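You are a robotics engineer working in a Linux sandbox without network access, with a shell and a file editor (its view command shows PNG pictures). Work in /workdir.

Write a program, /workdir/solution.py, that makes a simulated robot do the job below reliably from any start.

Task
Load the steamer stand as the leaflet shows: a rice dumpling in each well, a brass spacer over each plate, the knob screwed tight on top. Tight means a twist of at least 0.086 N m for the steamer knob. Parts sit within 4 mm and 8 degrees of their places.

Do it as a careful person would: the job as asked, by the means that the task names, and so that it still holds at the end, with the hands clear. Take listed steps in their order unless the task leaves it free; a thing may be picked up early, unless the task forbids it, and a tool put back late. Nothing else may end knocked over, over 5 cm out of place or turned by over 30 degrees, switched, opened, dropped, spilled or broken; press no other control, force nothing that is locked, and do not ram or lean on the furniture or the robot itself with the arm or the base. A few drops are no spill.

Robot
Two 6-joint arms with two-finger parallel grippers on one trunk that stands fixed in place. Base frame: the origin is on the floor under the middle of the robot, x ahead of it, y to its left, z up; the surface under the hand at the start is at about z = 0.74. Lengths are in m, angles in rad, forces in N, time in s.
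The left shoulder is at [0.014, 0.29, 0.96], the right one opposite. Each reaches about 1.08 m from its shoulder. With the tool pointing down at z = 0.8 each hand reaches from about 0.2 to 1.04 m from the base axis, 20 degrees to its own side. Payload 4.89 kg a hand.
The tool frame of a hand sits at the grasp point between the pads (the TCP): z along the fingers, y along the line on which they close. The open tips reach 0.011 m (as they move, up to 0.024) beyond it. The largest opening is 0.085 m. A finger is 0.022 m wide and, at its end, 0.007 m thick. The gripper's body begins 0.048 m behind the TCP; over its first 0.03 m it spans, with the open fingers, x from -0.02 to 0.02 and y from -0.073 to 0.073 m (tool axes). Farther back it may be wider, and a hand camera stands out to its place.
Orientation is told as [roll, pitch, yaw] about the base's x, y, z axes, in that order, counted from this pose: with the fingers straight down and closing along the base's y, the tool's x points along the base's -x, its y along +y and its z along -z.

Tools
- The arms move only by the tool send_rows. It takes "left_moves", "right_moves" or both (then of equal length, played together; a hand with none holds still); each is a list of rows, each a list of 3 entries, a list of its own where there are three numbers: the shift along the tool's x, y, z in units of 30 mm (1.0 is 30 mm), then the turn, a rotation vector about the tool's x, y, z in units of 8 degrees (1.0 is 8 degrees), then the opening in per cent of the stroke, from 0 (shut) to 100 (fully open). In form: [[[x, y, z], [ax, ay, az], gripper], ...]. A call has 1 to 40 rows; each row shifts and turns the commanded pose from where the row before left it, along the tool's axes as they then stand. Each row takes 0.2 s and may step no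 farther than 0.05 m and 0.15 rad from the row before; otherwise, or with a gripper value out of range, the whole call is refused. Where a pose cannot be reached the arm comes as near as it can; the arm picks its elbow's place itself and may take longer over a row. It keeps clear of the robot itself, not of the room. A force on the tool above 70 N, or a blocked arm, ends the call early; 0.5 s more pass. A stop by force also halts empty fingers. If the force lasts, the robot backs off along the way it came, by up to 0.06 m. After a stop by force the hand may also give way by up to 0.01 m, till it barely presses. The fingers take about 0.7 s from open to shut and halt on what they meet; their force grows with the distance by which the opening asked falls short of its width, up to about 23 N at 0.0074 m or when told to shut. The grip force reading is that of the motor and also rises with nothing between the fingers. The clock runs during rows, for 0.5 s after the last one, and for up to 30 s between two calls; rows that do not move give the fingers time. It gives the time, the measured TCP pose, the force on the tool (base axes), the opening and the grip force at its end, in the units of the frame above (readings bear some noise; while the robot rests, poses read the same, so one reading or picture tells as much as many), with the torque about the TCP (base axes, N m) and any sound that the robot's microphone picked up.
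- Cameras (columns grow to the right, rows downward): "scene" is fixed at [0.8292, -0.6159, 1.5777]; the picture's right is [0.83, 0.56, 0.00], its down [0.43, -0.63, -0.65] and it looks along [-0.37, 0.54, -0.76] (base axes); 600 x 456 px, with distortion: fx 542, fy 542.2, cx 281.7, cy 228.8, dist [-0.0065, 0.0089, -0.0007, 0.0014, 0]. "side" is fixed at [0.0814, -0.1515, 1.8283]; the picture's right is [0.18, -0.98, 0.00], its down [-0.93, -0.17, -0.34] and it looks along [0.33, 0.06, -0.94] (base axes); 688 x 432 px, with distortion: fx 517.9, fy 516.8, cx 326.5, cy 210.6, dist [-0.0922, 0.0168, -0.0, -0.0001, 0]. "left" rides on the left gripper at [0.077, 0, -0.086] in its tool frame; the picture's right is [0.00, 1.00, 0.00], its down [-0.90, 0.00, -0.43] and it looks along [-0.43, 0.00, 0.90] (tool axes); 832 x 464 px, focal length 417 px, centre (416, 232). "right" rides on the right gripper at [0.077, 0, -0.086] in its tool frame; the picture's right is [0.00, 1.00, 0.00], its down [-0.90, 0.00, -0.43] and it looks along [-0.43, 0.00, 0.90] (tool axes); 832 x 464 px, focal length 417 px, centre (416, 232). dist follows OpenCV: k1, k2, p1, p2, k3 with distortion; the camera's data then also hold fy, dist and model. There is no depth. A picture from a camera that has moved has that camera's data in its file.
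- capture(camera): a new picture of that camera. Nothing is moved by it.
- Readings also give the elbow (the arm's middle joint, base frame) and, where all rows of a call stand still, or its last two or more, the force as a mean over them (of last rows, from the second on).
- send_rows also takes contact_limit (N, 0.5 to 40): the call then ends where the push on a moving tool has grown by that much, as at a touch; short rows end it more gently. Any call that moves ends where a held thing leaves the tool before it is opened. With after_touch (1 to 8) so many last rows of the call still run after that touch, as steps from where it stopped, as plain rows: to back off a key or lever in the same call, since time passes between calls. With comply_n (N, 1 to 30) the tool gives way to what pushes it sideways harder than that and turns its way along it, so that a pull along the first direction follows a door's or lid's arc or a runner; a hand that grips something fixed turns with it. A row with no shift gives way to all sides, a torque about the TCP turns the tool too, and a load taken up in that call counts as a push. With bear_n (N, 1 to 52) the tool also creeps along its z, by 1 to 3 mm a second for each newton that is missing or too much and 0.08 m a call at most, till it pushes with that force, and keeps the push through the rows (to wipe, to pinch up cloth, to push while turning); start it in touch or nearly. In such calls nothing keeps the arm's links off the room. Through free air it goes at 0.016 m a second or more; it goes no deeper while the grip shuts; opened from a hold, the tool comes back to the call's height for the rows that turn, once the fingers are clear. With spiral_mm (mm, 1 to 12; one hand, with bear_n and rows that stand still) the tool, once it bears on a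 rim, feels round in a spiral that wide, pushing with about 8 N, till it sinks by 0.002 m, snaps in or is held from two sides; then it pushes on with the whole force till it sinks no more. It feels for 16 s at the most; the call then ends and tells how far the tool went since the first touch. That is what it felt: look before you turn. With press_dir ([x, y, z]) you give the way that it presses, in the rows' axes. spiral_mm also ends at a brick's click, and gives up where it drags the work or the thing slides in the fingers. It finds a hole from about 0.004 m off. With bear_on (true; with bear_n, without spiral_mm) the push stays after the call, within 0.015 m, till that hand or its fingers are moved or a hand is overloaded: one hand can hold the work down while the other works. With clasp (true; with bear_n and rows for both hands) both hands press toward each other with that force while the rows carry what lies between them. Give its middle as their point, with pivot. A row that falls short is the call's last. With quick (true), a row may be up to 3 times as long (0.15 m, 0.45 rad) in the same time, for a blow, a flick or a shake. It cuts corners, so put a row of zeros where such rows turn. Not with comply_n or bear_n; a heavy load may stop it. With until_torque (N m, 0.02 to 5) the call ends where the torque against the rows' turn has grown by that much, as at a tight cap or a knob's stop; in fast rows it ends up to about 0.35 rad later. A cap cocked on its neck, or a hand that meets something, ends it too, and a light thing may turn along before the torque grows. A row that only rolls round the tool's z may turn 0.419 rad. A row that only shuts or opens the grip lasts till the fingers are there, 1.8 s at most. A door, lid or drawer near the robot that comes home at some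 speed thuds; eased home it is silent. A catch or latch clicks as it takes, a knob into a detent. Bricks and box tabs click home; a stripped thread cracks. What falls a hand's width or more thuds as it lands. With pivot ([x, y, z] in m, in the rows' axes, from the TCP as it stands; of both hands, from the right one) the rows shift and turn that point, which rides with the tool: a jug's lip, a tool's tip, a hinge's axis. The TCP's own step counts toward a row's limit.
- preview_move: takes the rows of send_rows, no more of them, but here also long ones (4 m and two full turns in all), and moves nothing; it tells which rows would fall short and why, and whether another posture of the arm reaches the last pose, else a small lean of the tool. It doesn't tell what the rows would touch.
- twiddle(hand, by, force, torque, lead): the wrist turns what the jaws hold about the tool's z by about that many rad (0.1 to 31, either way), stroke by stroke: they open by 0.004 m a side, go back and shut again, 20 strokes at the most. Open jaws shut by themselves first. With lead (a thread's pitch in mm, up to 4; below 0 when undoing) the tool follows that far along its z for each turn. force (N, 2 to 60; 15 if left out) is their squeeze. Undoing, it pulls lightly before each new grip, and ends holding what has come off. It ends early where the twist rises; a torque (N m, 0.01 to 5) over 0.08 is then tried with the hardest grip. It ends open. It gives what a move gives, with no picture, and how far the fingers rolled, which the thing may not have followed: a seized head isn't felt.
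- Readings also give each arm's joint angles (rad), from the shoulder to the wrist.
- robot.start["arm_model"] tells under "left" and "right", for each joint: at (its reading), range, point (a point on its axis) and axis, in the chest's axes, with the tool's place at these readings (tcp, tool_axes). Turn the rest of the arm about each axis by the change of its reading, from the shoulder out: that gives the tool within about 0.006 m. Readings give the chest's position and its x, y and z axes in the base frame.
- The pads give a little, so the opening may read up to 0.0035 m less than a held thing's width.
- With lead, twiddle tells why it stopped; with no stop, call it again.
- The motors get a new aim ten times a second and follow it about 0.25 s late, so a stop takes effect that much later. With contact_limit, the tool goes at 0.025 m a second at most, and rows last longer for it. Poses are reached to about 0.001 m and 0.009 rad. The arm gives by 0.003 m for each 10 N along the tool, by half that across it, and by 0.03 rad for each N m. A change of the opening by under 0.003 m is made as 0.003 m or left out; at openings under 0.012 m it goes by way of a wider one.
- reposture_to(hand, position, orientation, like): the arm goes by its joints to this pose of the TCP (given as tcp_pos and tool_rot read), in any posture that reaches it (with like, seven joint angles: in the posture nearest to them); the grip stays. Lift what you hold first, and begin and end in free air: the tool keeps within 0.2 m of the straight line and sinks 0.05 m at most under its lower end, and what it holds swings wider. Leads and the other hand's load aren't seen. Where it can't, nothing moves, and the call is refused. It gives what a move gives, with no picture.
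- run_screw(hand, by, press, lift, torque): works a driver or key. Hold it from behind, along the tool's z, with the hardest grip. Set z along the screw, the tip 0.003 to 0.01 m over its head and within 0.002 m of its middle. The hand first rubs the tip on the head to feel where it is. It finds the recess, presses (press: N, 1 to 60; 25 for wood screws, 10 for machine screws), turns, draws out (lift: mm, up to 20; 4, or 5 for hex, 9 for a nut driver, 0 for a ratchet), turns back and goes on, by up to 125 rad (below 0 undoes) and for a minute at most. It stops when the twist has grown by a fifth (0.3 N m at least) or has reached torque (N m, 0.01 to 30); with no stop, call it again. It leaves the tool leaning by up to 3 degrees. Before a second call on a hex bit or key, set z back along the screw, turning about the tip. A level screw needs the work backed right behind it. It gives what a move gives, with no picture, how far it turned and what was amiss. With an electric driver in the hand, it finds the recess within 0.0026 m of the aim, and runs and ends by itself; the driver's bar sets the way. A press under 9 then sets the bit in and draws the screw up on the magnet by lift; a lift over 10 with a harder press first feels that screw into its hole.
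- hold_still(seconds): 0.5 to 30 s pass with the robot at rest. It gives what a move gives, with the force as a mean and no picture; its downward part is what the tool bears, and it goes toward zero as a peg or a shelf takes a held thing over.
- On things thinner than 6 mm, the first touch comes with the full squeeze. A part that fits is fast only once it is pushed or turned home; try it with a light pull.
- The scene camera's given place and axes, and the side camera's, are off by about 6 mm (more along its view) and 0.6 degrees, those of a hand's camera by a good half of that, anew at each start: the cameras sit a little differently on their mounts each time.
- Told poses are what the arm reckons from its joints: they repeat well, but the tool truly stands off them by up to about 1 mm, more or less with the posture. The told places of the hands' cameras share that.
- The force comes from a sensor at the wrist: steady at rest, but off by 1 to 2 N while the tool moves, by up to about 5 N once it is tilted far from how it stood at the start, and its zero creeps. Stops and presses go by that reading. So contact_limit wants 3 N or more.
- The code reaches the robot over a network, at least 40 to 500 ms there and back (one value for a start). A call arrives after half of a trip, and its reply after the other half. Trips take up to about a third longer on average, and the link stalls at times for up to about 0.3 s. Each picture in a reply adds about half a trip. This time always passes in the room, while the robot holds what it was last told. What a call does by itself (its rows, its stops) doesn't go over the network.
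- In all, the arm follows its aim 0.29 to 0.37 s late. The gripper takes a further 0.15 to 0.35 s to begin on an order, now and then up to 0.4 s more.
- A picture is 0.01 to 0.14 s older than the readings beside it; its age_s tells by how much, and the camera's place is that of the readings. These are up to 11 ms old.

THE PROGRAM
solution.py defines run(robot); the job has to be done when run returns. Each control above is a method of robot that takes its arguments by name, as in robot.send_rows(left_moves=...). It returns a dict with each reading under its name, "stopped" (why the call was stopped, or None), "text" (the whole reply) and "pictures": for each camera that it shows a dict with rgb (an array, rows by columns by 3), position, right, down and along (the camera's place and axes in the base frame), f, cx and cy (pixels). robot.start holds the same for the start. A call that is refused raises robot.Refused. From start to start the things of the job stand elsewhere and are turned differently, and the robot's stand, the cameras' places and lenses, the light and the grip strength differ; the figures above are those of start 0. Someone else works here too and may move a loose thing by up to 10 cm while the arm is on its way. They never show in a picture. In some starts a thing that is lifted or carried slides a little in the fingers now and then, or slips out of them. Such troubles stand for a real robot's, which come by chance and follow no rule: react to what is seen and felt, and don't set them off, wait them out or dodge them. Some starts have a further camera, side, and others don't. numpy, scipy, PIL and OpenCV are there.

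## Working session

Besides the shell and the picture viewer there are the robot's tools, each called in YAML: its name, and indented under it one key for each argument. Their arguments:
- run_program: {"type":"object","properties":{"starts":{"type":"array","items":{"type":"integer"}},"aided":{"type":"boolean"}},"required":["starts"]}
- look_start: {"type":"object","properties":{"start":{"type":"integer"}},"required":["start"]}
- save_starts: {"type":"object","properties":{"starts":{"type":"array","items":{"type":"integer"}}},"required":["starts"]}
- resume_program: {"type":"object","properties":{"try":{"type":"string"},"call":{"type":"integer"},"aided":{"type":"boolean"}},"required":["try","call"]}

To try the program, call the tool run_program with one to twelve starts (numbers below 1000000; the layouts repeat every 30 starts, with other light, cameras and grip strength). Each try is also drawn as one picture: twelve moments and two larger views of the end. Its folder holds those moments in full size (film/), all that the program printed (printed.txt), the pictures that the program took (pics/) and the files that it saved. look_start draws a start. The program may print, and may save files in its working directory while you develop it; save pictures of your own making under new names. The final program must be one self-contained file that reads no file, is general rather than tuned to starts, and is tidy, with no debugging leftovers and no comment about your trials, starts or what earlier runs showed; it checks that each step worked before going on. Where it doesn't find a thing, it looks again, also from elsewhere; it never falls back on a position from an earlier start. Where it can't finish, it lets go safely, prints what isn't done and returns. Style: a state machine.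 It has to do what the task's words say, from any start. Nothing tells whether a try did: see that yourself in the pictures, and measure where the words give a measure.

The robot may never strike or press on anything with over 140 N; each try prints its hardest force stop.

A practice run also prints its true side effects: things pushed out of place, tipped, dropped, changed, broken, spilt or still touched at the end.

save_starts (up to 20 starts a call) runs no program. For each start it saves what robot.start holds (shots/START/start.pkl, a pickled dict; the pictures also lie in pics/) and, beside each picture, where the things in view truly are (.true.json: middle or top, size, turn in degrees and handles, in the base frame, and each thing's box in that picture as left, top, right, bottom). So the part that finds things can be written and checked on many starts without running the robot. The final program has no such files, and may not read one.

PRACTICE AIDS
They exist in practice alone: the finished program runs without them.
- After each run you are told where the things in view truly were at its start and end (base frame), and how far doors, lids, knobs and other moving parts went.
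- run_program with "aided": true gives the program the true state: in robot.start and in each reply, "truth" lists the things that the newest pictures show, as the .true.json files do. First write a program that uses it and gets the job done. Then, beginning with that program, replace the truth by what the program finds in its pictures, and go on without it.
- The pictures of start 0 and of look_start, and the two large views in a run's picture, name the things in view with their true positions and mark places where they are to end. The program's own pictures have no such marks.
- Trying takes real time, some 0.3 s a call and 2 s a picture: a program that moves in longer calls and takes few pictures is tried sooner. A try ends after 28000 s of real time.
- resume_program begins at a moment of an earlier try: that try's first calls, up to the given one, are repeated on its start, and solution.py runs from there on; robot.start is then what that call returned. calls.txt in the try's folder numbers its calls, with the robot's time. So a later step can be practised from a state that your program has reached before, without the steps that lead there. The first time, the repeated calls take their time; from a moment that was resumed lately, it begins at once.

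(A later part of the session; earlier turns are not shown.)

```bash
cd /workdir; wc src/*.py; cat src/f_job.py
```

```text
  107   297  2579 src/a_geom.py
  144   931  7705 src/b_shapes.py
  396  2540 20262 src/c_vision.py
  238  1269 11030 src/d_hand.py
  249  1568 13472 src/e_scene.py
  720  3907 35939 src/f_job.py
 1854 10512 90987 total
# ---------------------------------------------------------------- the job

TWIST = 0.16          # N m, a safe way above the 0.086 that counts as tight
THREAD = 37.5         # rad that the knob turns from the rod's end to its seat
FIRST_WELL = 90       # bearing of a well of the lowest plate; each further plate is turned by 60 degrees
TRIES_PER_PART = 12
FARTHEST = 0.83       # the right hand serves all wells of a stand that is no farther from its shoulder
FAINT = 0.72          # a loose part whose outline matches less well than this is looked at twice


@dataclass
class Grip:
    """How a kind of part is held. Those that go on the rod are held aslant, which keeps the hand off the rod."""
    side: str
    tilt: float
    back: float       # the TCP stands this far behind the part's axis
    rises: tuple      # and at one of these heights over its foot, the best first
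    open_to: float
    shut_to: float
    let_go: float
    width: float      # its width between the pads


GRIPS = {
    "plate": Grip("left", 37, 0.005, (0.039,), 0.042, 0.0, 0.036, 0.024),
    "dumpling": Grip("right", 0, 0.0, (0.0295, 0.0325), 0.0475, 0.035, 0.044, 0.037),
    "spacer": Grip("right", 35, 0.005, (0.028, 0.031), 0.036, 0.0, 0.034, 0.022),
    "knob": Grip("right", 0, 0.0, (0.037, 0.040), 0.046, 0.0, 0.044, 0.032),
}
LOW_DUMPLING_GRIP = replace(GRIPS["dumpling"], tilt=13, back=0.0045)
STEPS = [(shape, tier) for tier in range(3) for shape in (PLATE, DUMPLING, SPACER)] + [(KNOB, 2)]


def cheapest(options):
    """The options whose first entry, the cost, is finite; the cheapest first."""
    return sorted([option for option in options if option[0] < math.inf], key=lambda option: option[0])


class Loader:
    """The state machine. Each state is a method that returns the next state.

    find_stand leads to a round for each part: find_part -> plan -> pick -> carry -> aim, and from there
        for a plate or a spacer: thread -> check_rod -> advance
        for a dumpling: set_dumpling -> check_wells -> advance
        for the knob: start_knob -> spin_knob -> tighten -> check_rod -> advance -> finish
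    A part that may have fallen over goes through inspect and reposition first. Any Trouble leads to recover.
    """

    def __init__(self, robot):
        self.robot = robot
        self.hands = {side: Hand(robot, side) for side in ("left", "right")}
        self.scene = Scene(self.hands)
        self.step = 0
        self.tries = 0
        self.choices = []       # sightings of the parts that may be taken next
        self.misses = []        # places where a pick came to nothing
        self.lost = False       # a part has left the fingers, and may lie on the stack
        self.part = None        # the sighting of the part that is being fetched
        self.grasp = None       # the hand's pose for taking it
        self.held = None        # its pose in the tool's axes, while it is held
        self.well = None        # the well that it is meant for
        self.seat_yaw = None    # its turn in its place, counted from the top plate's
        self.release = None     # the hand's pose for setting it down on the tray or the board instead
        self.fumbles = 0        # tries that have gone wrong with the present hold
        self.twist = 0.0        # the twist that was measured at the knob

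    def run(self):
        state = self.find_stand
        try:
            while state:
                try:
                    state = state()
                except (Trouble, self.robot.Refused) as trouble:
                    self.count_try(trouble)
                    state = self.recover
        except Defeat as defeat:
            self.give_up(defeat)

    def count_try(self, reason):
        print(f"{self.label}: {reason}")
        self.tries += 1
        if self.tries > TRIES_PER_PART:
            raise Defeat("too many tries")

    def miss_part(self, reason):
        """The part is not where it was put, so it may have fallen anywhere. Returns the state that seeks it."""
        self.count_try(reason)
        self.lost = True
        self.scene.distrust(self.part)
        return self.find_part

    # ------------------------------------------------------------ what the present step is about

    @property
    def shape(self):
        return STEPS[self.step][0]

    @property
    def tier(self):
        return STEPS[self.step][1]

    @property
    def label(self):
        return "knob" if self.shape is KNOB else f"{self.shape.name} of tier {self.tier + 1}"

    @property
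    def grip(self):
        return LOW_DUMPLING_GRIP if (self.shape, self.tier) == (DUMPLING, 0) else GRIPS[self.shape.name]

    @property
    def hand(self):
        return self.hands[self.grip.side]

    def seat(self, yaw=None, well=None):
        """The pose in which the part belongs."""
        top, top_foot = self.scene.top, self.scene.top_foot
        rot = about_z(top.yaw + (self.seat_yaw if yaw is None else yaw))
        if self.shape is DUMPLING:
            return Pose(top.place(WELLS[self.well if well is None else well]), rot)
        foot = {"plate": TIER_FEET[self.tier], "spacer": top_foot + PLATE.height, "knob": KNOB_SEAT}[self.shape.name]
        return Pose(top.pos + UP * (foot - top_foot), rot)

    def stagger(self):
        """The turn of the next plate, counted from the top of the stack."""
        return 60 if self.scene.plates else FIRST_WELL - self.scene.top.yaw

    def too_far(self):
        return apart(self.scene.top.pos, self.hands["right"].base) > FARTHEST

    def misses_at(self, part):
        return sum(apart(part.pose.pos, place) < 0.008 for place in self.misses)

    def first_confirmed(self, doubtful):
        """A list of the first of these sightings that a second look bears out."""
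        for part in sorted(doubtful, key=lambda s: 0.2 * self.misses_at(s) - s.match - self.scene.trusts(s)):
            if self.scene.confirm(self.hand, part):
                return [part]
            self.misses.append(part.pose.pos)
        return []

    # ------------------------------------------------------------ planning

    def obstacles_near(self, point, but=None):
        obstacles = self.scene.obstacles(but)
        return obstacles[np.linalg.norm((obstacles - point)[:, :2], axis=1) < 0.25]

    def awkwardness(self, pose, opening, obstacles, least_gap=-math.inf):
        """The cost of coming straight down to this pose: little room for the hand, or a twisted wrist."""
        hand = self.hand
        if not hand.suits(pose):
            return math.inf
        gap = min(clearance(pose.shifted(UP * h), opening, self.grip.width, obstacles) for h in (0, 0.025, 0.06, 0.11))
        cost = (max(0.0, 0.006 - gap) / 0.003) ** 2 + (0.03 - hand.leeway(pose)) / 0.02 + (hand.twist(pose) / 110) ** 2
        return cost if gap > least_gap else math.inf

    def off_floor(self, pose):
        """The pose, raised as far as it takes to keep the finger tips off what is under them."""
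        pads = [pad for opening in (self.grip.open_to, self.grip.width - 0.008) for pad in finger_parts(opening)[:2]]
        rise = max(self.scene.floor_at(corner) + 0.0015 - corner[2] for corner in pose.place(np.vstack(pads)))
        return pose.shifted(UP * max(0.0, rise))

    def grasp_pose(self, part, yaw, rise):
        """The hand's pose for taking a part that stands in the given pose."""
        lean = swing(UP, part.rot[:, 2]) if self.shape is PLATE and part.lean > 3 else np.eye(3)
        grasp = Pose(part.pos + lean @ (UP * rise - self.grip.back * heading(yaw)), lean @ tool(yaw, self.grip.tilt))
        return self.off_floor(grasp) if self.scene.on_stack(part.pos) else grasp

    def hold(self, grasp, part):
        """The part's pose in the tool's axes; a round part counts as facing the way of the hand."""
        return grasp.inverse() @ (part if self.shape is PLATE else Pose(part.pos, about_z(yaw_of(grasp))))

    def berths(self, part, held):
        """The ways of setting the held part in its place, as (cost, well, yaw), the best first."""
        if self.shape is PLATE:
            ways = [(None, self.stagger() + 120 * k) for k in range(3)]
        elif self.shape is DUMPLING:
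            wells = [well for well in range(3) if self.scene.dumplings.get(well, part) is part]
            ways = [(well, 120 * well + side + aside) for well in wells
                    for side in ((180, 0) if self.tier else (180,)) for aside in (-20, -10, 0, 10, 20)]
        else:
            ways = [(None, yaw) for yaw in range(0, 360, 10)]
        obstacles = self.obstacles_near(self.scene.top.pos, part)
        return cheapest((self.awkwardness(self.seat(yaw, well) @ held.inverse(), self.grip.let_go, obstacles), well, yaw)
                        for well, yaw in ways)

    def choose_berth(self, part, held, way_there, most):
        """Takes the best way of setting the part down that the arm can reach; tells whether there is one."""
        for _, well, yaw in self.berths(part, held)[:most]:
            seated = self.seat(yaw, well) @ held.inverse()
            if self.hand.reaches(way_there + self.hovers(held, yaw, well) + [raised(seated), seated]):
                self.well, self.seat_yaw = well, yaw
                return True
        return False

    def over_seat(self, foot, held, yaw=None, well=None):
        """The hand's pose with the part's foot at this height right over its place."""
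        seat = self.seat(yaw, well)
        return Pose(at_height(seat.pos, foot), seat.rot) @ held.inverse()

    def hovers(self, held, yaw=None, well=None):
        """The poses from which the stack is measured with the part in the hand, seen past that part."""
        over, top = self.over_seat(ROD_TOP + 0.026, held, yaw, well), self.scene.top.pos
        if self.grip.tilt < 20:
            return [over]
        camera = over.place(CAMERA.pos)
        back = 0.8 * (camera[2] - top[2] - 0.01) - apart(camera, top) + (0.02 if self.shape is SPACER else 0)
        last = over.shifted(unit(at_height(camera - top, 0)) * back)
        aside = about_z(-30 if self.hand.twist(last) > 0 else 30)
        return [Pose(top + aside @ (last.pos - top), aside @ last.rot), last]

    def way_out(self, grasp, part):
        """The way up toward the stand. It keeps low till it is over the tray, which would catch a falling part."""
        foot, top = part.pose.pos, self.scene.top.pos
        if self.scene.on_stack(foot):
            return [raised(grasp)]
        inward = np.zeros(3) if self.shape is PLATE else self.scene.well_inside_tray(foot) - foot
        obstacles, width = self.obstacles_near(foot, part), self.grip.width + 0.004

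        def free(shift):
            near = obstacles[np.linalg.norm((obstacles - foot - shift)[:, :2], axis=1) < self.shape.radius + 0.008]
            return (np.all(near[:, 2] < foot[2] + shift[2] - 0.005)
                    and clearance(grasp.shifted(shift), width, width, obstacles) > 0.005)

        lift = next((h for h in (0.02, 0.032) if all(free(UP * h + k / 8 * inward) for k in range(9))), 0.047)
        clear = grasp.shifted(inward + UP * 0.047)
        toward = at_height(top - clear.pos, 0)
        high = clear.shifted(unit(toward) * max(0.0, np.linalg.norm(toward) - 0.21))
        return [grasp.shifted(UP * lift), grasp.shifted(UP * lift + inward), clear, raised(high)]

    def rightings(self):
        """The ways of turning the fallen part toward upright, as (cost, grasp, release), the best first."""
        tumble, part = TUMBLES[self.shape.name], self.part.pose
        spot = self.scene.free_spot(self.part)
        here, there = self.obstacles_near(part.pos, self.part), self.obstacles_near(spot, self.part)
        options = []
        fallen, tilts = part.lean > 20, range(-50, 41, 10)
        for yaw in bearing(part.rot[:, 2]) + np.arange(0, 360, 90 if fallen else 10):
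            for tilt in tilts:
                rot = tool(yaw, tilt)
                lowest = self.off_floor(Pose(tumble.middle(part) - 0.017 * rot[:, 2], rot))
                shifts = [UP * up + heading(yaw) * ahead for up in (0, 0.002, 0.004) for ahead in (0, -0.004, 0.004)]
                costs = [self.awkwardness(lowest.shifted(shift), self.grip.open_to, here) + np.abs(shift).sum() / 0.002
                         for shift in shifts]
                cost, grasp = min(costs), lowest.shifted(shifts[np.argmin(costs)])
                held = grasp.inverse() @ part
                for last_tilt in tilts if fallen else [tilt]:
                    rest = tumble.rest(spot + 0.001 * UP, tool(yaw, last_tilt) @ held.rot)
                    release = self.off_floor(rest @ held.inverse())
                    total = cost + self.awkwardness(release, self.grip.open_to, there) + rest.lean / 12
                    options.append((total + (tilt ** 2 + last_tilt ** 2) / 3000, grasp, release))
        return cheapest(options)

    # ------------------------------------------------------------ the part in the fingers

    def holds(self):
        """Whether the part is in the fingers. A dumpling is held so lightly that one reading may not tell."""
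        hand = self.hand
        if self.held is None or hand.width < self.grip.width - 0.008:
            return False
        if self.shape is not DUMPLING:
            return hand.squeeze > 0.5 and hand.width < self.grip.width + 0.001
        return (hand.squeeze > 0.25 or any(hand.at_rest().squeeze > 0.25 for _ in range(6))
                or self.fit_held(hand.look()).match > 0.7)

    def feel_held(self):
        if not self.holds():
            raise Trouble("the fingers do not hold the part")

    def fit_held(self, view):
        """The sighting of the held part, which may have slid along the pads or swung between them."""
        line = np.arange(-12, 13) * 0.0007
        shifts = np.dstack(np.meshgrid(line, 0.0, line)).reshape(-1, 3)
        shifts = np.vstack([shifts + (0, side, 0) for side in (-0.0007, 0, 0.0007)]) @ self.hand.pose.rot.T
        yaws = range(-21, 22, 3) if self.shape is PLATE else self.shape.yaws
        pads, sightings = Pose(np.array([0, 0, 0.018])), []
        for swung in (0, -1.5, 1.5, -3, 3, -5, 5, -8, 8, -12, 12) if self.shape is not DUMPLING else (0,):
            guess = self.hand.pose @ Pose(pads.pos, about_y(swung)) @ pads.inverse() @ self.held
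            tries = [Pose(guess.pos, guess.rot @ about_z(yaw)) for yaw in yaws]
            sightings.append(best_fit(self.shape, view, tries, shifts, doubt(0.002, 0.002, 3)))
            if sightings[-1].match > (0.55 if self.shape is PLATE else 0.7):
                break
        return max(sightings, key=lambda s: s.match + 0.01 * s.spots)

    def sight_held(self, view):
        """Measures how the part sits in the fingers, where it may have slid or swung."""
        hand, shape = self.hand, self.shape
< truncated lines 294-413 >
... scene.trusts(s)]
                return self.plan
            if self.choices:
                return self.inspect
        raise Defeat(f"no {name} is to be seen")

    def calibrate_on_board(self):
        plate = min(self.choices, key=lambda s: apart(s.pose.pos, (0.6, 0.3)) + self.misses_at(s))
        self.scene.area[self.hand.side] = np.mean([s.pose.pos for s in self.choices], 0)
        self.misses.append(plate.pose.pos)
        self.scene.calibrate(self.hand, PLATE, plate.pose)
        self.misses.pop()
        return self.find_part

    def draw_stand(self):
        """Lifts the stand a little by its rod and sets it down nearer, where the right hand reaches all its wells."""
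        self.count_try("the stand is first brought nearer")
        hand, scene = self.hands["left"], self.scene
        scene.view_stack(hand)
        over_rod = at_height(scene.top.pos, ROD_TOP + 0.014)
        grasp = Pose(over_rod, tool(hand.neutral(Pose(over_rod, tool(0)))))
        if not hand.reaches(hand.route(grasp)):
            raise Defeat("the stand is out of reach")
        hand.travel(grasp.shifted(UP * 0.025), 0.025)
        try:
            if not hand.descend(grasp, 3.5):
                hand.grip(0.0)
                hand.move(hand.pose.shifted(UP * 0.005), stride=0.002)
                hand.feel(hand.pose.shifted((-0.044, 0, 0)), 5)
                hand.feel(Pose(at_height(hand.pose.pos, over_rod[2]), hand.pose.rot), 5, 0.002)
        finally:
            hand.grip(0.025)
            hand.move(raised(hand.pose), stride=0.02)
        scene.top = Pose(at_height(hand.pose.pos, scene.top_foot), scene.top.rot)
        view = scene.view_stack(hand)
        if scene.plates:
            scene.read_wells(view)
        return self.find_part if self.held is None else self.follow_stand

    def inspect(self):
        """Finds out how a part lies that may have fallen over."""
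        scene, tumble = self.scene, TUMBLES[self.shape.name]
        part = self.part = max(self.choices, key=lambda s: s.match - 0.2 * self.misses_at(s))
        self.misses.append(part.pose.pos)
        views = scene.low_views(self.hand, part)
        if len(views) < 2:
            raise Trouble("the part cannot be seen from the side")
        pose, match = attitude(tumble, views, at_height(middle_of(part), scene.floor_at(middle_of(part))))
        if match < 0.45:
            raise Trouble("the part is not where it was")
        self.misses.pop()
        if pose.lean > 20 or scene.on_stack(pose.pos):
            part.pose = pose
            return self.reposition
        part.pose = Pose(at_height(middle_of(part), scene.floor_at(pose.pos)))
        part.shape, self.choices = self.shape, [part]
        scene.upright.append(part.pose.pos)
        return self.plan

    def reposition(self):
        """Sets a part that has fallen, or stands awkwardly, on the tray, as nearly upright as the hand can turn it."""
        hand = self.hand
        self.count_try("it is first set on a free spot of the tray")
        self.misses.append(self.part.pose.pos)
        for _, grasp, release in self.rightings()[:30]:
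            if hand.reaches(hand.route(grasp) + [raised(grasp), raised(release), release]):
                hand.travel(grasp.shifted(UP * 0.045), self.grip.open_to)
                self.take(grasp, self.part.pose)
                self.misses.pop()
                self.release = release
                self.put_down(release)
                return self.find_part
        raise Trouble("no grasp is within reach")

    def plan(self):
        """Chooses the part, the grasp and the way of setting it down, all within the arm's reach."""
        hand, options = self.hand, []
        for part in self.choices:
            obstacles = self.obstacles_near(part.pose.pos, part)
            for yaw in range(-180, 180, 10):
                for rank, rise in enumerate(self.grip.rises):
                    grasp = self.grasp_pose(part.pose, yaw, rise)
                    cost = self.awkwardness(grasp, self.grip.open_to, obstacles, least_gap=-0.0005)
                    if cost < math.inf and self.shape is PLATE:
                        cost += min([way[0] for way in self.berths(part, self.hold(grasp, part.pose))], default=math.inf)
                    options.append((cost + 0.6 * rank + 4 * (1 - part.match) + 2 * self.misses_at(part), part, grasp))
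        for _, part, grasp in cheapest(options)[:24]:
            way = hand.route(grasp) + self.way_out(grasp, part)
            if hand.reaches(way) and self.choose_berth(part, self.hold(grasp, part.pose), way, 3):
                self.part, self.grasp = part, grasp
                return self.pick
        self.part = min(self.choices, key=self.misses_at)
        if self.shape is not PLATE:
            return self.reposition
        self.misses.append(self.part.pose.pos)
        raise Trouble("no grasp is within reach")

    def pick(self):
        hand, first = self.hand, self.part
        self.misses.append(first.pose.pos)
        hand.travel(self.grasp.shifted(UP * 0.045), self.grip.open_to)
        if self.shape is PLATE:
            close = search(PLATE, hand.look(), first.pose, doubt(0.003, 0.002, 3), 0.008, (-3, 0, 3))
        else:
            close = search(self.shape, hand.look(), first.pose, doubt(0.003, 0.0002), 0.008)
        if not convinces(close):
            raise Trouble("the part is not where it was")
        if apart(close.pose.pos, first.pose.pos) > 0.004:
            self.count_try("the grasp is planned anew")
            first.pose = close.pose
            return self.plan
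        part = fuse([first, close], first.pose, doubt(0.01, 0.003, 3))[0] if self.shape is PLATE else close.pose
        self.take(self.grasp.shifted(part.pos - first.pose.pos), part)
        self.misses.pop()
        return self.carry

    def carry(self):
        *low, high = self.way_out(self.hand.pose, self.part)
        self.hand.move(*low, stride=0.015)
        self.feel_held()
        self.hand.move(high, self.hovers(self.held)[0], stride=0.03)
        return self.aim

    def aim(self):
        """Measures the held part and the stack from just above the rod."""
        hand, scene = self.hand, self.scene
        views = [self.look_with_held(hover) for hover in self.hovers(self.held)]
        sightings = [scene.sight_top(hand, view) for view in views]
        if not sightings[-1] or sightings[-1].shown < 0.2:
            hover = self.clearer_hover(views[-1]) or hand.pose
            sightings.append(scene.sight_top(hand, self.look_with_held(hover)))
        if not sightings[-1]:
            return self.follow_stand
        scene.note_top(hand, [s for s in sightings if s])
        return {"dumpling": self.set_dumpling, "knob": self.start_knob}.get(self.shape.name, self.thread)

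    def follow_stand(self):
        """The stand is not where it was: the free hand finds it again."""
        self.count_try("the stand is not where it was")
        scene = self.scene
        scout = scene.other(self.hand)
        view = scene.seek_stack(scout, scene.top.pos)
        if scene.plates:
            scene.read_wells(view)
        if scout.side == "left" and self.too_far():
            return self.draw_stand
        scout.park()
        if not self.choose_berth(self.part, self.held, [], 36):
            raise Defeat("the stand is out of reach")
        return self.aim

    def thread(self):
        """Slides a plate or a spacer down the rod."""
        hand, seat = self.hand, self.seat().pos[2]
        self.come_over_rod()
        if hand.feel(self.over_seat(max(ROD_TOP - 0.012, seat + 0.005), self.held), 4, 0.004):
            self.feel_for_rod()
            if self.foot() > ROD_TOP - 0.006:
                raise Trouble("the hole did not find the rod")
        for force in (5, 7, 9):
            if not hand.feel(hand.pose.shifted(UP * (seat - 0.006 - self.foot())), force):
                raise Trouble("the part is not on the rod")
            if self.foot() < seat + 0.003:
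                self.let_go(-0.07 * hand.pose.rot[:, 2])
                return self.check_rod
        raise Trouble("the part does not go down to its place")

    def set_dumpling(self):
        hand = self.hand
        hand.move(self.over_seat(self.seat().pos[2] + 0.04, self.held), stride=0.03)
        self.feel_held()
        sighting = self.scene.sight_top(hand, self.past_held(hand.look(hide_fingers=False)))
        if not sighting:
            raise Trouble("the plate is not seen under the dumpling")
        self.scene.note_top(hand, [sighting])
        goal = self.off_floor(self.seat() @ self.held.inverse())
        if hand.descend(goal, 3, 0.004) and hand.pose.pos[2] > goal.pos[2] + 0.006:
            raise Trouble("the dumpling met something over its well")
        self.let_go(0.04 * UP)
        return self.check_wells

    def start_knob(self):
        """Sets the knob on the rod's end. It has to sit straight in the fingers, which turn about their own axis."""
        if math.hypot(*self.held.pos[:2]) > 0.0015 or self.held.lean < 176.5:
            self.release = self.grasp
            raise Trouble("it sits askew in the fingers")
        self.come_over_rod()
        if not self.hand.feel(self.over_seat(ROD_TOP - 0.008, self.held), 4, 0.003):
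            raise Trouble("the knob missed the rod")
        if self.foot() > ROD_TOP - 0.001:
            self.feel_for_rod()
        return self.spin_knob

    def spin_knob(self):
        """Spins the knob down its thread. A knob that binds on the way is not forced."""
        self.held, self.lost, self.twist, rolled = None, True, 0.0, 0.0
        for _ in range(8):
            angle, resists = self.hand.twiddle(10, torque=0.09)
            rolled += angle
            if rolled > THREAD + (-8 if resists else 10):
                return self.tighten
        raise Trouble("it binds before it is down")

    def tighten(self):
        """Turns the knob on by degrees till the twist is measured. The hand's push keeps the stand from turning."""
        hand = self.hand
        zero = np.mean([hand.at_rest().torque for _ in range(3)])
        hand.grip(0.0)
        if hand.width < self.grip.width - 0.008:
            raise Trouble("it is not on the rod")
        hand.send([[[0, 0, 0], [0, 0, 0], 0]] * 5, bear_n=12, bear_on=True)
        for _ in range(40):
            hand.send([[[0, 0, 0], [0, 0, 0.15], 0]] * 2, bear_n=12, bear_on=True)
            if hand.torque - zero > TWIST:
                self.twist = hand.torque - zero
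                break
        self.let_go(0.04 * UP)
        return self.check_rod

    def unscrew(self):
        """Takes a knob that has not come tight off the rod, to start it anew."""
        hand, knob = self.hand, self.choices[0].pose
        grasp = self.grasp_pose(knob, hand.neutral(Pose(knob.pos, tool(0))), self.grip.rises[0])
        hand.travel(grasp.shifted(UP * 0.028), self.grip.open_to)
        if hand.descend(grasp, 3.5):
            raise Trouble("the fingers met something on the way down")
        for _ in range(6):
            hand.twiddle(-10, torque=0.3)
            if hand.opening == 0:
                self.held, self.fumbles = self.hold(grasp, knob), 0
                hand.move(raised(hand.pose), stride=0.005)
                return self.aim
        raise Trouble("it does not come off")

    def check_wells(self):
        """Looks whether one more well is filled, and whether each dumpling lies in the middle of its well."""
        scene, filled = self.scene, len(self.scene.dumplings)
        scene.read_wells(scene.view_stack(self.hand))
        self.choices = scene.badly_seated()
        if self.choices:
            self.count_try("it is off the middle of its well")
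            return self.plan
        if len(scene.dumplings) == 3:
            return self.advance
        if len(scene.dumplings) <= filled:
            return self.miss_part("it is not seen in its well")
        self.tries, self.misses, self.lost = 0, [], False
        return self.find_part

    def check_rod(self):
        """Looks whether the plate, spacer or knob is in its place on the rod."""
        hand, scene = self.hand, self.scene
        sighting = self.sight_seated(hand.look()) or self.sight_seated(self.side_view())
        if not sighting:
            return self.miss_part("it is not seen in its place")
        self.choices = [replace(sighting, shape=self.shape)]
        if self.shape is KNOB and self.twist < TWIST:
            self.count_try("it is not tight")
            return self.unscrew
        if self.shape is PLATE:
            if abs(wrap(sighting.pose.yaw - scene.top.yaw - self.stagger(), 120)) > (5 if scene.plates else 15):
                self.count_try("its wells are out of line")
                return self.plan
            scene.plates, scene.dumplings = self.tier + 1, {}
            scene.note_top(hand, [sighting])
        return self.advance

    def advance(self):
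        print(f"{self.label}: done")
        self.tries, self.misses, self.lost = 0, [], False
        if self.shape is KNOB:
            return self.finish
        self.step += 1
        return self.find_part

    def recover(self):
        """Backs off. A part that is still held is tried again or put back; else the hand looks how things stand."""
        hand = self.hand
        if self.holds():
            hand.move(raised(hand.pose), stride=0.02)
            self.fumbles += 1
            if self.release is None and self.fumbles < 3:
                return self.aim
            self.put_down(self.release or self.grasp)
            return self.find_part
        if self.held is not None:
            self.lost, self.held, self.release = True, None, None
            self.scene.distrust(self.part)
        if hand.opening < self.grip.open_to:
            hand.grip(self.grip.open_to)
        hand.move(raised(hand.pose), stride=0.02)
        if self.scene.leaflet is None:
            return self.find_stand
        return self.check_rod if self.lost and self.shape is not DUMPLING else self.find_part

    def finish(self):
        for hand in self.hands.values():
            hand.park()
        print(f"The steamer stand is loaded; the knob was tightened with {self.twist:.2f} N m.")

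    def give_up(self, reason):
        """Puts back what is held, takes the hands away and tells what is left undone."""
        actions = [lambda: self.put_down(self.grasp)] if self.holds() else []
        for action in actions + [hand.park for hand in self.hands.values()]:
            try:
                action()
            except (Trouble, self.robot.Refused) as trouble:
                print(f"While clearing away: {trouble}")
        undone = ["the knob" if shape is KNOB else f"the {shape.name}{'s' * (shape is DUMPLING)} of tier {tier + 1}"
                  for shape, tier in STEPS[self.step:]]
        print(f"Stopped because {reason}. Not done: {', '.join(undone)}.")


def run(robot):
    Loader(robot).run()
```

```bash
cd /workdir; sed -n 288,420p src/f_job.py
```

```text
        if sighting.match < 0.35 and sighting.spots < 6:
            raise Trouble("the part is not seen in the fingers")
        turned = Pose(guess.pos, guess.rot @ about_z(wrap(sighting.pose.yaw - guess.yaw)))
        slid = sighting.pose.step_from(turned)
        part = fuse([sighting], turned, np.hypot(doubt(0.0008, 0.002, 3), slid))[0]
        if shape is not PLATE:
            part = Pose(part.pos, swing(guess.rot[:, 2], part.rot[:, 2]) @ guess.rot)
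        self.held = hand.pose.inverse() @ part

    def past_held(self, view):
        """The part of the view that is hidden by neither the fingers nor what they hold."""
        skin = (self.hand.pose @ self.held).place(SKINS[self.shape.name])
        return self.hand.without_fingers(view).without([skin], 8)

    def look_with_held(self, hover):
        """Measures the held part from hover, and returns the view past it."""
        hand = self.hand
        if np.abs(hover.step_from(hand.pose)).max() > 0.012:
            hand.move(hover, stride=0.03)
        self.feel_held()
        view = hand.look(hide_fingers=False)
        if self.shape is not DUMPLING:
            self.sight_held(view)
        return self.past_held(view)

    def clearer_hover(self, view):
        """A pose level with the present one from which more of the stack shows past the held part, or None."""
        hand, shifts = self.hand, level_grid(0.12, 0.01)
        points, _, _ = view.edges_of(self.scene.top_shape, self.scene.top)
        shown = view.sees(view.project(points - shifts[:, None])).mean(1)
        merits = np.minimum(shown, 0.35) - 0.8 * np.linalg.norm(shifts, axis=1)
        hovers = (hand.pose.shifted(shift) for shift in shifts[np.argsort(-merits)[:30]])
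        return next((hover for hover in hovers if hand.suits(hover) and hand.reaches([hover])), None)

    def take(self, grasp, part):
        """Goes down to grasp from just above it and shuts the fingers on the part, which has the given pose."""
        hand = self.hand
        hand.move(grasp.shifted(UP * 0.028))
        if hand.descend(grasp, 3.5):
            self.scene.distrust(self.part)
            raise Trouble("the fingers met something on the way down")
        (hand.pinch if self.shape is DUMPLING else hand.grip)(self.grip.shut_to)
        self.grasp, self.held = hand.pose, self.hold(hand.pose, part)
        self.held.pos[1], self.fumbles = 0.0, 0
        self.feel_held()
        self.scene.dumplings = {well: s for well, s in self.scene.dumplings.items() if s is not self.part}

    def let_go(self, retreat):
        self.held = self.release = None
        self.hand.grip(max(self.grip.let_go, self.hand.width + 0.004))
        self.hand.move(self.hand.pose.shifted(retreat), stride=0.02)

    def put_down(self, release):
        self.hand.travel(release.shifted(UP * 0.015))
        self.hand.descend(release, 3, 0.003)
        self.let_go(0.05 * UP)

    def foot(self):
        return (self.hand.pose @ self.held).pos[2]

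    def come_over_rod(self):
        self.hand.move(self.over_seat(ROD_TOP + 0.014, self.held), stride=0.02)
        self.hand.move(self.over_seat(ROD_TOP + 0.005, self.held), stride=0.005)

    def feel_for_rod(self):
        down = (-UP @ self.hand.pose.rot).tolist()
        self.hand.send([[[0, 0, 0], [0, 0, 0], self.hand.percent]] * 2, bear_n=4, spiral_mm=4, press_dir=down)

    def sight_seated(self, view):
        """The plate, spacer or knob on the rod in its place, or None. A knob counts anywhere on its thread."""
        scene = self.scene
        if self.shape is PLATE:
            seat = self.seat(self.stagger())
            sighting = search(PLATES_ON_ROD[self.tier], view, seat, doubt(0.004, 0.002, 1), 0.008, range(-60, 60, 3))
            return sighting if convinces(sighting) and abs(sighting.pose.pos[2] - seat.pos[2]) < 0.004 else None
        below = scene.sight_top(self.hand, view)
        if not below:
            return None
        scene.note_top(self.hand, [below])
        seat = self.seat(0)
        sighting = best_fit(self.shape, view, [Pose(seat.pos, about_z(yaw)) for yaw in self.shape.yaws],
                            np.outer(np.arange(-3, 11) * 0.001, UP), doubt(0.0005, 0.003))
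        low = abs(sighting.pose.pos[2] - seat.pos[2]) < (0.013 if self.shape is KNOB else 0.004)
        return sighting if convinces(sighting) and low and apart(sighting.pose.pos, seat.pos) < 0.003 else None

    def side_view(self):
        hand = self.hand
        return hand.watch(self.seat(0).pos, 0.26, 15, hand.neutral(Pose(self.scene.top.pos, tool(0)))) or hand.look()

    # ------------------------------------------------------------ the states

    def find_stand(self):
        scene = self.scene
        scene.seek_stack(self.hands["left"], np.array([0.52, 0.15, TABLE]))
        scene.survey_leaflet(self.hands["left"])
        scene.area = {side: scene.top.pos + (-0.02, 0.27 * hand.sign, 0) for side, hand in self.hands.items()}
        return self.find_part

    def find_part(self):
        hand, scene, name = self.hand, self.scene, self.shape.name
        if self.hands["left"].calibrated and self.too_far():
            return self.draw_stand
        if scene.plates and not hand.calibrated:
            scene.view_stack(hand)
            scene.calibrate(hand, scene.top_shape, scene.top)
        if self.lost and self.shape is not PLATE:
            self.choices = scene.strays(hand, name)
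            if self.choices:
                return self.inspect
        self.lost = False
        for point in scene.lookouts(hand, scene.area[hand.side]):
            scene.survey(hand, point, name)
            found = [s for s in scene.things if s.shape.name == name and self.misses_at(s) < 3]
            self.choices = ([s for s in found if s.shape is PLATE or s.match > FAINT and scene.trusts(s)]
                            or self.first_confirmed(found))
            if self.choices and not hand.calibrated:
                return self.calibrate_on_board
            if any(scene.trusts(s) for s in self.choices):
                self.choices = [s for s in self.choices if scene.trusts(s)]
                return self.plan
            if self.choices:
                return self.inspect
        raise Defeat(f"no {name} is to be seen")

    def calibrate_on_board(self):
        plate = min(self.choices, key=lambda s: apart(s.pose.pos, (0.6, 0.3)) + self.misses_at(s))
        self.scene.area[self.hand.side] = np.mean([s.pose.pos for s in self.choices], 0)
        self.misses.append(plate.pose.pos)
        self.scene.calibrate(self.hand, PLATE, plate.pose)
        self.misses.pop()
        return self.find_part

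    def draw_stand(self):
```

```bash
cd /workdir; cat src/e_scene.py; cat src/d_hand.py
```

```text
# ---------------------------------------------------------------- what stands on the table

CALIBRATION_VIEWS = ((0, -20, 0.30), (65, 5, 0.32), (125, -10, 0.30), (-15, 20, 0.36), (-65, 5, 0.32))
ROBOT_FRONT = np.array([[0.16, y, TABLE + z] for y in np.arange(-0.6, 0.6, 0.02) for z in (0.04, 0.07)])


def middle_of(sighting):
    tumble = TUMBLES.get(sighting.shape.name)
    return tumble.middle(sighting.pose) if tumble else sighting.pose.pos


def distinct(sightings):
    """Of sightings in one place, the best; brass is taken for nothing else."""
    kept = []
    for s in sorted(sightings, key=lambda s: -s.match - (s.shape.name == "spacer")):
        if all(apart(middle_of(s), middle_of(t)) > 0.6 * (s.shape.radius + t.shape.radius) for t in kept):
            kept.append(s)
    return kept


class Scene:
    """What is known of the things on the table, and the looks that keep it up to date."""

    def __init__(self, hands):
        self.hands = hands
        self.plates = 0         # plates on the rod
        self.top = None         # pose of the top plate, or of the bare stand
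        self.dumplings = {}     # sightings of the dumplings in the top plate's wells
        self.leaflet = None     # points on the leaflet behind the stand
        self.tray = None
        self.area = {}          # where each hand last found loose parts
        self.things = []        # sightings of the loose parts
        self.upright = None     # once a part may have fallen: the places of those known to stand upright

    def other(self, hand):
        return self.hands["right" if hand.side == "left" else "left"]

    @property
    def top_shape(self):
        return PLATES_ON_ROD[self.plates - 1] if self.plates else STAND

    @property
    def top_foot(self):
        return TIER_FEET[self.plates - 1] if self.plates else TABLE

    def on_stack(self, point):
        return self.plates > 0 and apart(point, self.top.pos) < PLATE.radius

    def floor_at(self, point):
        """The level on which a part would stand at this point."""
        if self.on_stack(point):
            off = min(apart(point, well) for well in self.top.place(WELLS))
            return self.top.pos[2] + min(WELLS[0, 2] + off ** 2 / 0.064, 0.012)
        if self.tray is None:
            return (TABLE + TRAY_FLOOR) / 2
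        x, y, _ = self.tray.local(point)
        return TRAY_FLOOR if -0.1905 < x < 0.1115 and abs(y) < 0.1205 else TABLE

    def well_inside_tray(self, point):
        """The nearest point that lies a good way inside the tray's rim."""
        if self.tray is None or self.on_stack(point):
            return point
        return self.tray.place(np.clip(self.tray.local(point), (-0.14, -0.07, -1), (0.06, 0.07, 1)))

    def free_spot(self, part):
        """A place on the tray with room all round."""
        obstacles = self.obstacles(part)
        spots = level_grid(0.2, 0.02) + middle_of(part)
        spots = [self.well_inside_tray(spot) for spot in spots if not self.on_stack(spot)]
        best = max(spots, key=lambda spot: min(np.linalg.norm((obstacles - spot)[:, :2], axis=1).min(), 0.07)
                   - 0.1 * apart(spot, (0.55, -0.25)) - 0.05 * apart(spot, middle_of(part)))
        return at_height(best, self.floor_at(best))

    def obstacles(self, but=None):
        """Points on all that stands about."""
        things = [s for s in self.things + list(self.dumplings.values()) if s is not but]
        points = [s.pose.place(SKINS[s.shape.name]) for s in things]
        points += [SKINS["plate"] + at_height(self.top.pos, foot) for foot in TIER_FEET[:self.plates]]
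        points += [SKINS["stand"] + at_height(self.top.pos, TABLE), ROBOT_FRONT]
        return np.vstack(points + ([self.tray.place(SKINS["tray"])] if self.tray else []))

    def trusts(self, s):
        """Whether the part is known to stand upright."""
        return (self.upright is None or s.shape is PLATE
                or s.pose.lean < 20 and any(apart(s.pose.pos, place) < 0.003 for place in self.upright))

    def distrust(self, part):
        """The part may have fallen over, and so may any other that is next seen in a new place."""
        if part.shape.name not in TUMBLES:
            return
        if self.upright is None:
            self.upright = [s.pose.pos for s in self.things]
        self.upright = [place for place in self.upright if apart(place, part.pose.pos) > 0.01]

    # ------------------------------------------------------------ the stack

    def sight_top(self, hand, view):
        """The top of the stack where it is thought to be, or None."""
        spread = doubt(0.004, 0.001 if hand.calibrated else 0.006, 0.5)
        sighting = search(self.top_shape, view, self.top, spread, 0.012, (-6, -3, 0, 3, 6) if self.plates else None)
        unmoved = sighting.match > 0.55 and sighting.shown > 0.15 and apart(sighting.pose.pos, self.top.pos) < 0.002
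        return sighting if unmoved or convinces(sighting) else None

    def note_top(self, hand, sightings):
        """Takes the stack's pose from the last sighting and from those that agree with it."""
        last = sightings[-1]
        sightings = [s for s in sightings if np.linalg.norm(s.pose.pos - last.pose.pos) < 0.003]
        guess = Pose(at_height(last.pose.pos, self.top_foot), about_z(last.pose.yaw))
        self.top = fuse(sightings, guess, doubt(0.01, 0.0008, 0.3))[0] if hand.calibrated else guess

    def seek_stack(self, hand, first):
        """Looks over the table till the stack is found, and returns a view of it."""
        for point in self.lookouts(hand, first):
            wide = self.overview(hand, point)
            for found in detect(self.top_shape, wide, self.top_foot, 0.006)[:4] if wide else []:
                view = self.overview(hand, at_height(found.pose.pos, self.top_foot) - (0.05, 0, 0), 0.34) or wide
                sighting = search(self.top_shape, view, found.pose, doubt(0.004, 0.006, 0.5), 0.012)
                if convinces(sighting) and shows_rod(view, sighting.pose.pos, self.top_foot):
                    self.note_top(hand, [sighting])
                    return view
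        raise Defeat("the stand is not to be seen")

    def survey_leaflet(self, hand):
        stand = at_height(self.top.pos, TABLE)
        view = self.overview(hand, stand + (0.08, 0, 0)) or hand.look()
        self.leaflet = find_leaflet(view, stand).place(SKINS["leaflet"])
        for each in self.hands.values():
            each.keep_off = self.leaflet

    def view_stack(self, hand):
        """Measures the stack from right above and returns that view."""
        self.other(hand).park()
        yaw = hand.neutral(hand.pose) + np.clip(hand.twist(hand.pose), -90, 90)
        view = hand.watch(self.top.pos, max(0.24, ROD_TOP + 0.18 - self.top_foot), -18, yaw)
        sighting = view and self.sight_top(hand, view)
        if not sighting:
            return self.seek_stack(hand, self.top.pos)
        self.note_top(hand, [sighting])
        return view

    def read_wells(self, view):
        """Notes the dumplings in the top plate's wells."""
        found = [search(DUMPLING, view, Pose(well), doubt(0.004, 0.0003), 0.009) for well in self.top.place(WELLS)]
        self.dumplings = {well: s for well, s in enumerate(found) if convinces(s)}

    def badly_seated(self):
        return [s for well, s in self.dumplings.items() if apart(s.pose.pos, self.top.place(WELLS[well])) > 0.0033]

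    def strays(self, hand, name):
        """Parts of this kind that have fallen on the top plate."""
        view = self.view_stack(hand)
        taken = [self.top.pos] + [self.top.place(WELLS[well]) for well in self.dumplings]
        deck = self.top.pos[2] + 0.008
        found = detect(TUMBLES[name].shape, view, deck, 0.005) + detect_fallen(TUMBLES[name], view, deck)
        return distinct([s for s in found if s.match > 0.62 and self.on_stack(middle_of(s))
                         and all(apart(middle_of(s), place) > 0.016 for place in taken)])

    # ------------------------------------------------------------ the table

    def lookouts(self, hand, first):
        """Points of the table to look at, beginning with first."""
        grid = [np.array([x, y * hand.sign, TABLE]) for x in (0.38, 0.60, 0.82) for y in (0.46, 0.22, -0.02, -0.22)]
        return [at_height(first, TABLE)] + sorted(grid, key=lambda point: apart(point, first))

    def overview(self, hand, point, distance=0.42):
        """A view from above, with the other hand out of the way; None if the point is too far off."""
        self.other(hand).park()
        return hand.watch(point, distance, -20, 0)

    def calibrate(self, hand, shape, pose):
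        """Finds how the camera really sits on the hand, from several views of a plate."""
        sightings = []
        middle = hand.neutral(Pose(pose.pos, tool(0)))
        for yaw, tilt, distance in CALIBRATION_VIEWS:
            view = hand.look_from(raised(hand.viewpoint(pose.pos + 0.012 * UP, distance, tilt, middle + yaw)))
            if view:
                sightings.append(search(shape, view, pose, doubt(0.01, 0.006, 3), 0.016, (-3, 0, 3)))
        sightings = [s for s in sightings if s.spots >= 10]
        if len(sightings) < 3:
            raise Trouble("the plate is no longer where it was")
        guess = Pose(pose.pos, swing(pose.rot[:, 2], UP) @ pose.rot) if pose.lean < 3 else pose
        spread = doubt(0.01, 0.01, 0.3 if pose.lean < 3 else 5)
        _, mount, worst = fuse(sightings, guess, spread, np.repeat([0.004, 0.008], 3))
        if worst > 0.0012:
            raise Trouble("the views of the plate do not agree")
        hand.mount, hand.calibrated = mount, True

    def survey_tray(self, hand, view, point):
        """Notes the tray's pose; the first time, it looks again to get the whole tray into the picture."""
        tray = find_tray(view)
        green = np.argwhere(is_green(view.smooth) & (view.clear > 0))[:, ::-1]
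        if self.tray is None and len(green) > 2000:
            middle = (tray.pos if tray else np.median(view.on_level(green, TABLE), 0)) - (0.05, 0, 0)
            if tray is None or apart(middle, point) > 0.03:
                view = self.overview(hand, middle) or view
                tray = find_tray(view)
        if tray:
            self.tray, self.area[hand.side] = tray, tray.place(np.array([-0.05, 0, 0]))
        return view

    def survey(self, hand, point, name):
        """Notes the loose parts about this point that the hand has to do with."""
        view, self.things = self.overview(hand, point), []
        if not view:
            return
        if name == "plate":
            found = detect(PLATE, view.without([self.leaflet], 2), BOARD_TOP - 0.002, 0.006)
            self.things = [s for s in found if apart(s.pose.pos, self.top.pos) > 0.07]
            return
        stack = lathe([(0.078, TABLE), (0.078, self.top_foot + 0.03)], 24) + at_height(self.top.pos, 0)
        view = self.survey_tray(hand, view, point).without([stack, self.leaflet], 2)
        for s in distinct([s for shape in (DUMPLING, SPACER, KNOB) for s in detect(shape, view, TRAY_FLOOR - 0.001)]):
            foot = view.on_level(view.project(s.pose.pos), self.floor_at(s.pose.pos))
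            self.things.append(fit(s.shape, view, Pose(foot, s.pose.rot), doubt(0.003, 0.0005)))
        if self.upright is not None and not any(s.shape.name == name and self.trusts(s) for s in self.things):
            self.things = distinct(self.things + detect_fallen(TUMBLES[name], view, TRAY_FLOOR - 0.001))

    def confirm(self, hand, faint):
        """Whether a faintly seen part shows again from nearer by. Its place is then taken from that look."""
        for yaw in (50, -40):
            view = hand.watch(middle_of(faint), 0.26, -10, yaw)
            close = view and search(faint.shape, view, faint.pose, doubt(0.003, 0.0005), 0.008)
            if not close or close.match < 0.6 or not convinces(close):
                continue
            if faint.shape.name != "dumpling" or is_plain(faint) or is_plain(close):
                faint.pose, faint.match = close.pose, close.match
                return True
        return False

    def low_views(self, hand, part):
        """Up to three views of the part from low down and from different sides."""
        target, obstacles, options = middle_of(part), self.obstacles(part), []
        for yaw in range(-180, 180, 15):
            for tilt in (35, 22):
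                pose = hand.viewpoint(target, 0.20, tilt, yaw)
                gap = min(clearance(pose.shifted(UP * h), FULL_OPENING, FULL_OPENING, obstacles)
                          for h in (0, 0.03, 0.06, 0.09))
                if hand.suits(pose) and gap > 0.012:
                    ahead = Pose(target, swing(UP, unit(pose.place(CAMERA.pos) - target))).local(obstacles)
                    hiding = np.sum((np.linalg.norm(ahead[:, :2], axis=1) < 0.02) & (ahead[:, 2] > 0))
                    options.append((min(hiding / 15, 4) - tilt / 10 + abs(hand.twist(pose)) / 200, yaw, pose))
        chosen = []
        for spacing, wanted in ((50, 3), (25, 2), (10, 2)):
            for _, yaw, pose in sorted(options, key=lambda option: option[0]):
                if len(chosen) < wanted and all(abs(wrap(yaw - yaw_of(other))) > spacing for other in chosen):
                    chosen += [pose] if hand.reaches(hand.route(pose)) else []
        return list(filter(None, map(hand.look_from, sorted(chosen, key=hand.twist))))


# ---------------------------------------------------------------- the hands

FULL_OPENING = 0.085
FINGERS_DOWN = np.diag([-1.0, 1.0, -1.0])
CAMERA = Pose(np.array([0.077, 0.0, -0.0866]), turn([0, -0.4435, 0]) @ about_z(90))    # in the tool's axes
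WRIST = np.array([0.0, 0.0, -0.242])
TRAVEL_HEIGHT = ROD_TOP + 0.062    # the hand, and what it holds, pass over the stand at this height


class Trouble(Exception):
    """A step went wrong; the program takes stock and tries it again."""


class Defeat(Exception):
    """The job cannot be finished."""


def tool(yaw, tilt=0.0):
    """The tool's axes. A tilt above zero swings the fingers ahead, away from the camera's side."""
    return about_z(yaw) @ about_y(-tilt) @ FINGERS_DOWN


def yaw_of(pose):
    return bearing(pose.rot[:, 1]) - 90


def raised(pose):
    return Pose(at_height(pose.pos, max(pose.pos[2], TRAVEL_HEIGHT)), pose.rot)


def box(x, y, z):
    return np.array([[i, j, k] for i in x for j in y for k in z], float)


def finger_tip(opening):
    """How far the finger tips reach beyond the TCP."""
    return math.sqrt(0.057 ** 2 - (opening / 2 - 0.0055) ** 2) - 0.034


def finger_parts(opening):
    """The two fingers and their links as convex point sets in the tool's axes."""
    inner, tip = opening / 2, finger_tip(opening)
    pad = np.vstack([box((-0.011, 0.011), (inner, inner + 0.0075), (tip,)),
                     box((-0.011, 0.011), (inner, inner + 0.017), (tip - 0.0375,))])
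    link = np.vstack([box((-0.016, 0.016), (inner, inner + 0.027), (tip - 0.041,)),
                      box((-0.0195, 0.0195), (0.0, min(inner + 0.043, 0.073)), (-0.075,))])
    return [part * (1, side, 1) for part in (pad, link) for side in (1, -1)]


def clearance(pose, opening, width, points):
    """How near the points come to the hand while its fingers go from opening to width; below zero they are inside."""
    inner, outer, tip = width / 2, opening / 2, finger_tip(width)
    blocks = np.array([    # least and greatest x, |y| and z
        [(-0.011, inner, tip - 0.010), (0.011, outer + 0.0085, tip)],
        [(-0.011, inner, tip - 0.024), (0.011, outer + 0.0130, tip - 0.010)],
        [(-0.012, inner, tip - 0.042), (0.012, outer + 0.0170, tip - 0.024)],
        [(-0.020, -1.00, -0.085), (0.020, outer + 0.0450, tip - 0.042)],
        [(-0.0375, -1.0, -0.180), (0.0375, 0.050, -0.085)],
        [(-0.055, -1.00, -0.122), (0.100, 0.030, -0.084)],
        [(-0.070, -1.00, -0.300), (0.070, 0.070, -0.180)]])
    local = pose.local(points)
    local[:, 1] = np.abs(local[:, 1])
    local = local[(local[:, 1] < 0.10) & (np.abs(local[:, 0]) < 0.13) & (local[:, 2] < 0.05)][:, None]
    beyond = np.maximum(blocks[:, 0] - local, local - blocks[:, 1])
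    return np.min(np.linalg.norm(np.maximum(beyond, 0), axis=2) + np.minimum(beyond.max(2), 0), initial=0.03)


class Hand:
    """One arm with its gripper and camera."""

    def __init__(self, robot, side):
        self.robot, self.side = robot, side
        self.sign = 1 if side == "left" else -1
        self.base = np.array(robot.start["arm_model"][side]["point"][0])
        self.mount, self.calibrated = np.zeros(6), False
        self.bias = np.zeros(6)    # the camera's account of the tool's pose, less the arm's
        self.keep_off = np.zeros((0, 3))    # points on the leaflet
        self.note(robot.start)
        self.opening = min(self.width, FULL_OPENING)

    def note(self, reply):
        self.reading = Pose(np.array(reply[self.side + "_tcp_pos"], float),
                            Rotation.from_euler("xyz", reply[self.side + "_tool_rot"]).as_matrix() @ FINGERS_DOWN)
        self.pose = self.reading.stepped(self.bias)
        self.width = reply[self.side + "_gripper_width"]
        self.squeeze = reply[self.side + "_gripper_force"]
        self.torque = reply[self.side + "_torque"][2]

    def look(self, hide_fingers=True):
        view = View(self.robot.capture(camera=self.side)["pictures"][self.side], self.mount)
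        self.pose = view.told @ CAMERA.inverse()
        self.bias = self.pose.step_from(self.reading)
        return self.without_fingers(view) if hide_fingers else view

    def without_fingers(self, view):
        return view.without([self.pose.place(part) for part in finger_parts(self.width)], 3 if self.calibrated else 16)

    def neutral(self, pose):
        """The yaw at which the arm's last joint is in the middle of its range."""
        wrist = pose.place(WRIST) - self.base
        return bearing(wrist) + self.sign * math.degrees(math.asin(min(0.134 / math.hypot(*wrist[:2]), 1)))

    def twist(self, pose):
        return wrap(yaw_of(pose) - self.neutral(pose))

    def leeway(self, pose):
        return clearance(pose, FULL_OPENING, 0.0, self.keep_off)

    def suits(self, pose):
        """A quick test: the last joint is off its ends, the wrist off the shoulder and the hand off the leaflet."""
        return abs(self.twist(pose)) < 160 and apart(pose.place(WRIST), self.base) > 0.272 and self.leeway(pose) > 0.01

    def viewpoint(self, target, distance, tilt, yaw):
        """The pose in which the camera looks straight at target."""
        rot = tool(yaw, tilt)
        return Pose(target - rot @ CAMERA.place(UP * distance), rot)

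    def path(self, goals, stride):
        """Poses that lead straight from goal to goal, turning the way that the last joint allows."""
        poses = []
        for start, goal in zip([self.pose, *goals], goals):
            first, last = (self.neutral(pose) + self.twist(pose) for pose in (start, goal))
            upright = about_z(-first) @ start.rot
            lean = turn_of(about_z(-last) @ goal.rot @ upright.T)
            angle = math.hypot(math.radians(last - first), np.linalg.norm(lean))
            count = max(1, math.ceil(max(np.linalg.norm(goal.pos - start.pos), 0.3 * angle) / stride))
            poses += [Pose(start.pos + share * (goal.pos - start.pos),
                           about_z(first + share * (last - first)) @ turn(share * lean) @ upright)
                      for share in np.arange(1, count + 1) / count]
        return poses

    def rows(self, goals, stride):
        poses = self.path(goals, stride)
        steps = [here.inverse() @ there for here, there in zip([self.pose, *poses], poses)]
        return [[(step.pos / 0.03).tolist(), (np.degrees(turn_of(step.rot)) / 8).tolist(), self.percent]
                for step in steps]

    @property
    def percent(self):
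        return float(100 * self.opening / FULL_OPENING)

    def reaches(self, goals):
        """Whether the arm can go from goal to goal, and stays off the leaflet."""
        if min(map(self.leeway, self.path(goals, 0.04))) < min(0.003, self.leeway(self.pose)):
            return False
        stride = 0.06
        while len(self.path(goals, stride)) > 40:
            stride *= 1.3
        return "fall short" not in self.robot.preview_move(**{self.side + "_moves": self.rows(goals, stride)})["text"]

    def send(self, rows, **options):
        """Plays the rows and tells whether the stop that the options ask for has ended them."""
        reply = self.robot.send_rows(**{self.side + "_moves": rows}, **options)
        self.note(reply)
        if any("out of reach" in key for key in reply):
            raise Trouble(f"the {self.side} hand fell short of its pose")
        if reply["stopped"] and (not options or "left the tool" in reply["stopped"]):
            raise Trouble(reply["stopped"])
        return bool(reply["stopped"])

    def move(self, *goals, opening=None, stride=0.04):
        if opening is not None:
            self.opening = opening
        rows = self.rows(goals, stride)
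        for first in range(0, len(rows), 40):
            self.send(rows[first:first + 40])

    def feel(self, goal, force, stride=0.005):
        """Goes toward goal till the push grows by force; tells whether it did."""
        return self.send(self.rows([goal], stride)[:40], contact_limit=force)

    def descend(self, goal, force, stride=0.005):
        """Goes down to goal; tells whether it is held up on the way. A touch counts once it is felt twice."""
        while self.feel(goal, force, stride) and self.pose.pos[2] > goal.pos[2] + 0.003:
            height = self.pose.pos[2]
            if not self.feel(goal, force, 0.002):
                break
            if self.pose.pos[2] > max(height - 0.004, goal.pos[2] + 0.003):
                return True
        return False

    def grip(self, opening):
        self.opening = opening
        for _ in range(3):
            reply = self.robot.send_rows(**{self.side + "_moves": [[[0, 0, 0], [0, 0, 0], self.percent]]})
            self.note(reply)
            if not reply["stopped"]:
                break

    def at_rest(self):
        """The hand with new readings, taken at rest."""
        self.note(self.robot.hold_still(seconds=0.5))
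        return self

    def twiddle(self, by, torque):
        """Spins what is between the fingers along its thread. Tells how far, and whether that ended early."""
        reply = self.robot.twiddle(hand=self.side, by=by, force=15, torque=torque, lead=math.copysign(1.0, by))
        self.note(reply)
        self.opening = 0.0 if self.squeeze > 3 else self.width
        return abs(reply.get("fingers rolled", 0.0)), bool(reply["stopped"])

    def pinch(self, opening):
        """Shuts the fingers so that they only just press a soft thing. Each try starts from open fingers."""
        for narrower in np.arange(7) * 0.0006:
            self.grip(opening - narrower)
            if np.mean([self.at_rest().squeeze for _ in range(5)]) > 0.45:
                return
            self.grip(opening + 0.006)
        raise Trouble("the fingers find nothing to hold")

    def route(self, goal):
        """The way to goal that passes over everything on the table."""
        if apart(goal.pos, self.pose.pos) < 0.01 and np.allclose(goal.rot, self.pose.rot, atol=0.1):
            return [goal]
        return [raised(pose) for pose in (self.pose, goal) if pose.pos[2] < TRAVEL_HEIGHT - 0.005] + [goal]

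    def travel(self, goal, opening=None):
        self.move(*self.route(goal), opening=opening)

    def look_from(self, goal):
        """The view from goal, or None if the arm cannot get there."""
        if not (self.suits(goal) and self.reaches(self.route(goal))):
            return None
        self.travel(goal, FULL_OPENING)
        return self.look()

    def watch(self, target, distance, tilt, yaw):
        """A view of target from above; a more slanting one where the arm is too short, or else None."""
        ways = [(tilt, yaw)] + [(tilt + more, bearing(target - self.base)) for more in (0, 15, 30, 45)]
        views = (self.look_from(raised(self.viewpoint(target, distance, *way))) for way in ways)
        return next(filter(None, views), None)

    def park(self):
        goal = Pose(np.array([0.45, 0.56 * self.sign, TABLE + 0.34]), tool(0))
        if np.linalg.norm(goal.pos - self.pose.pos) > 0.02:
            self.travel(goal)
```

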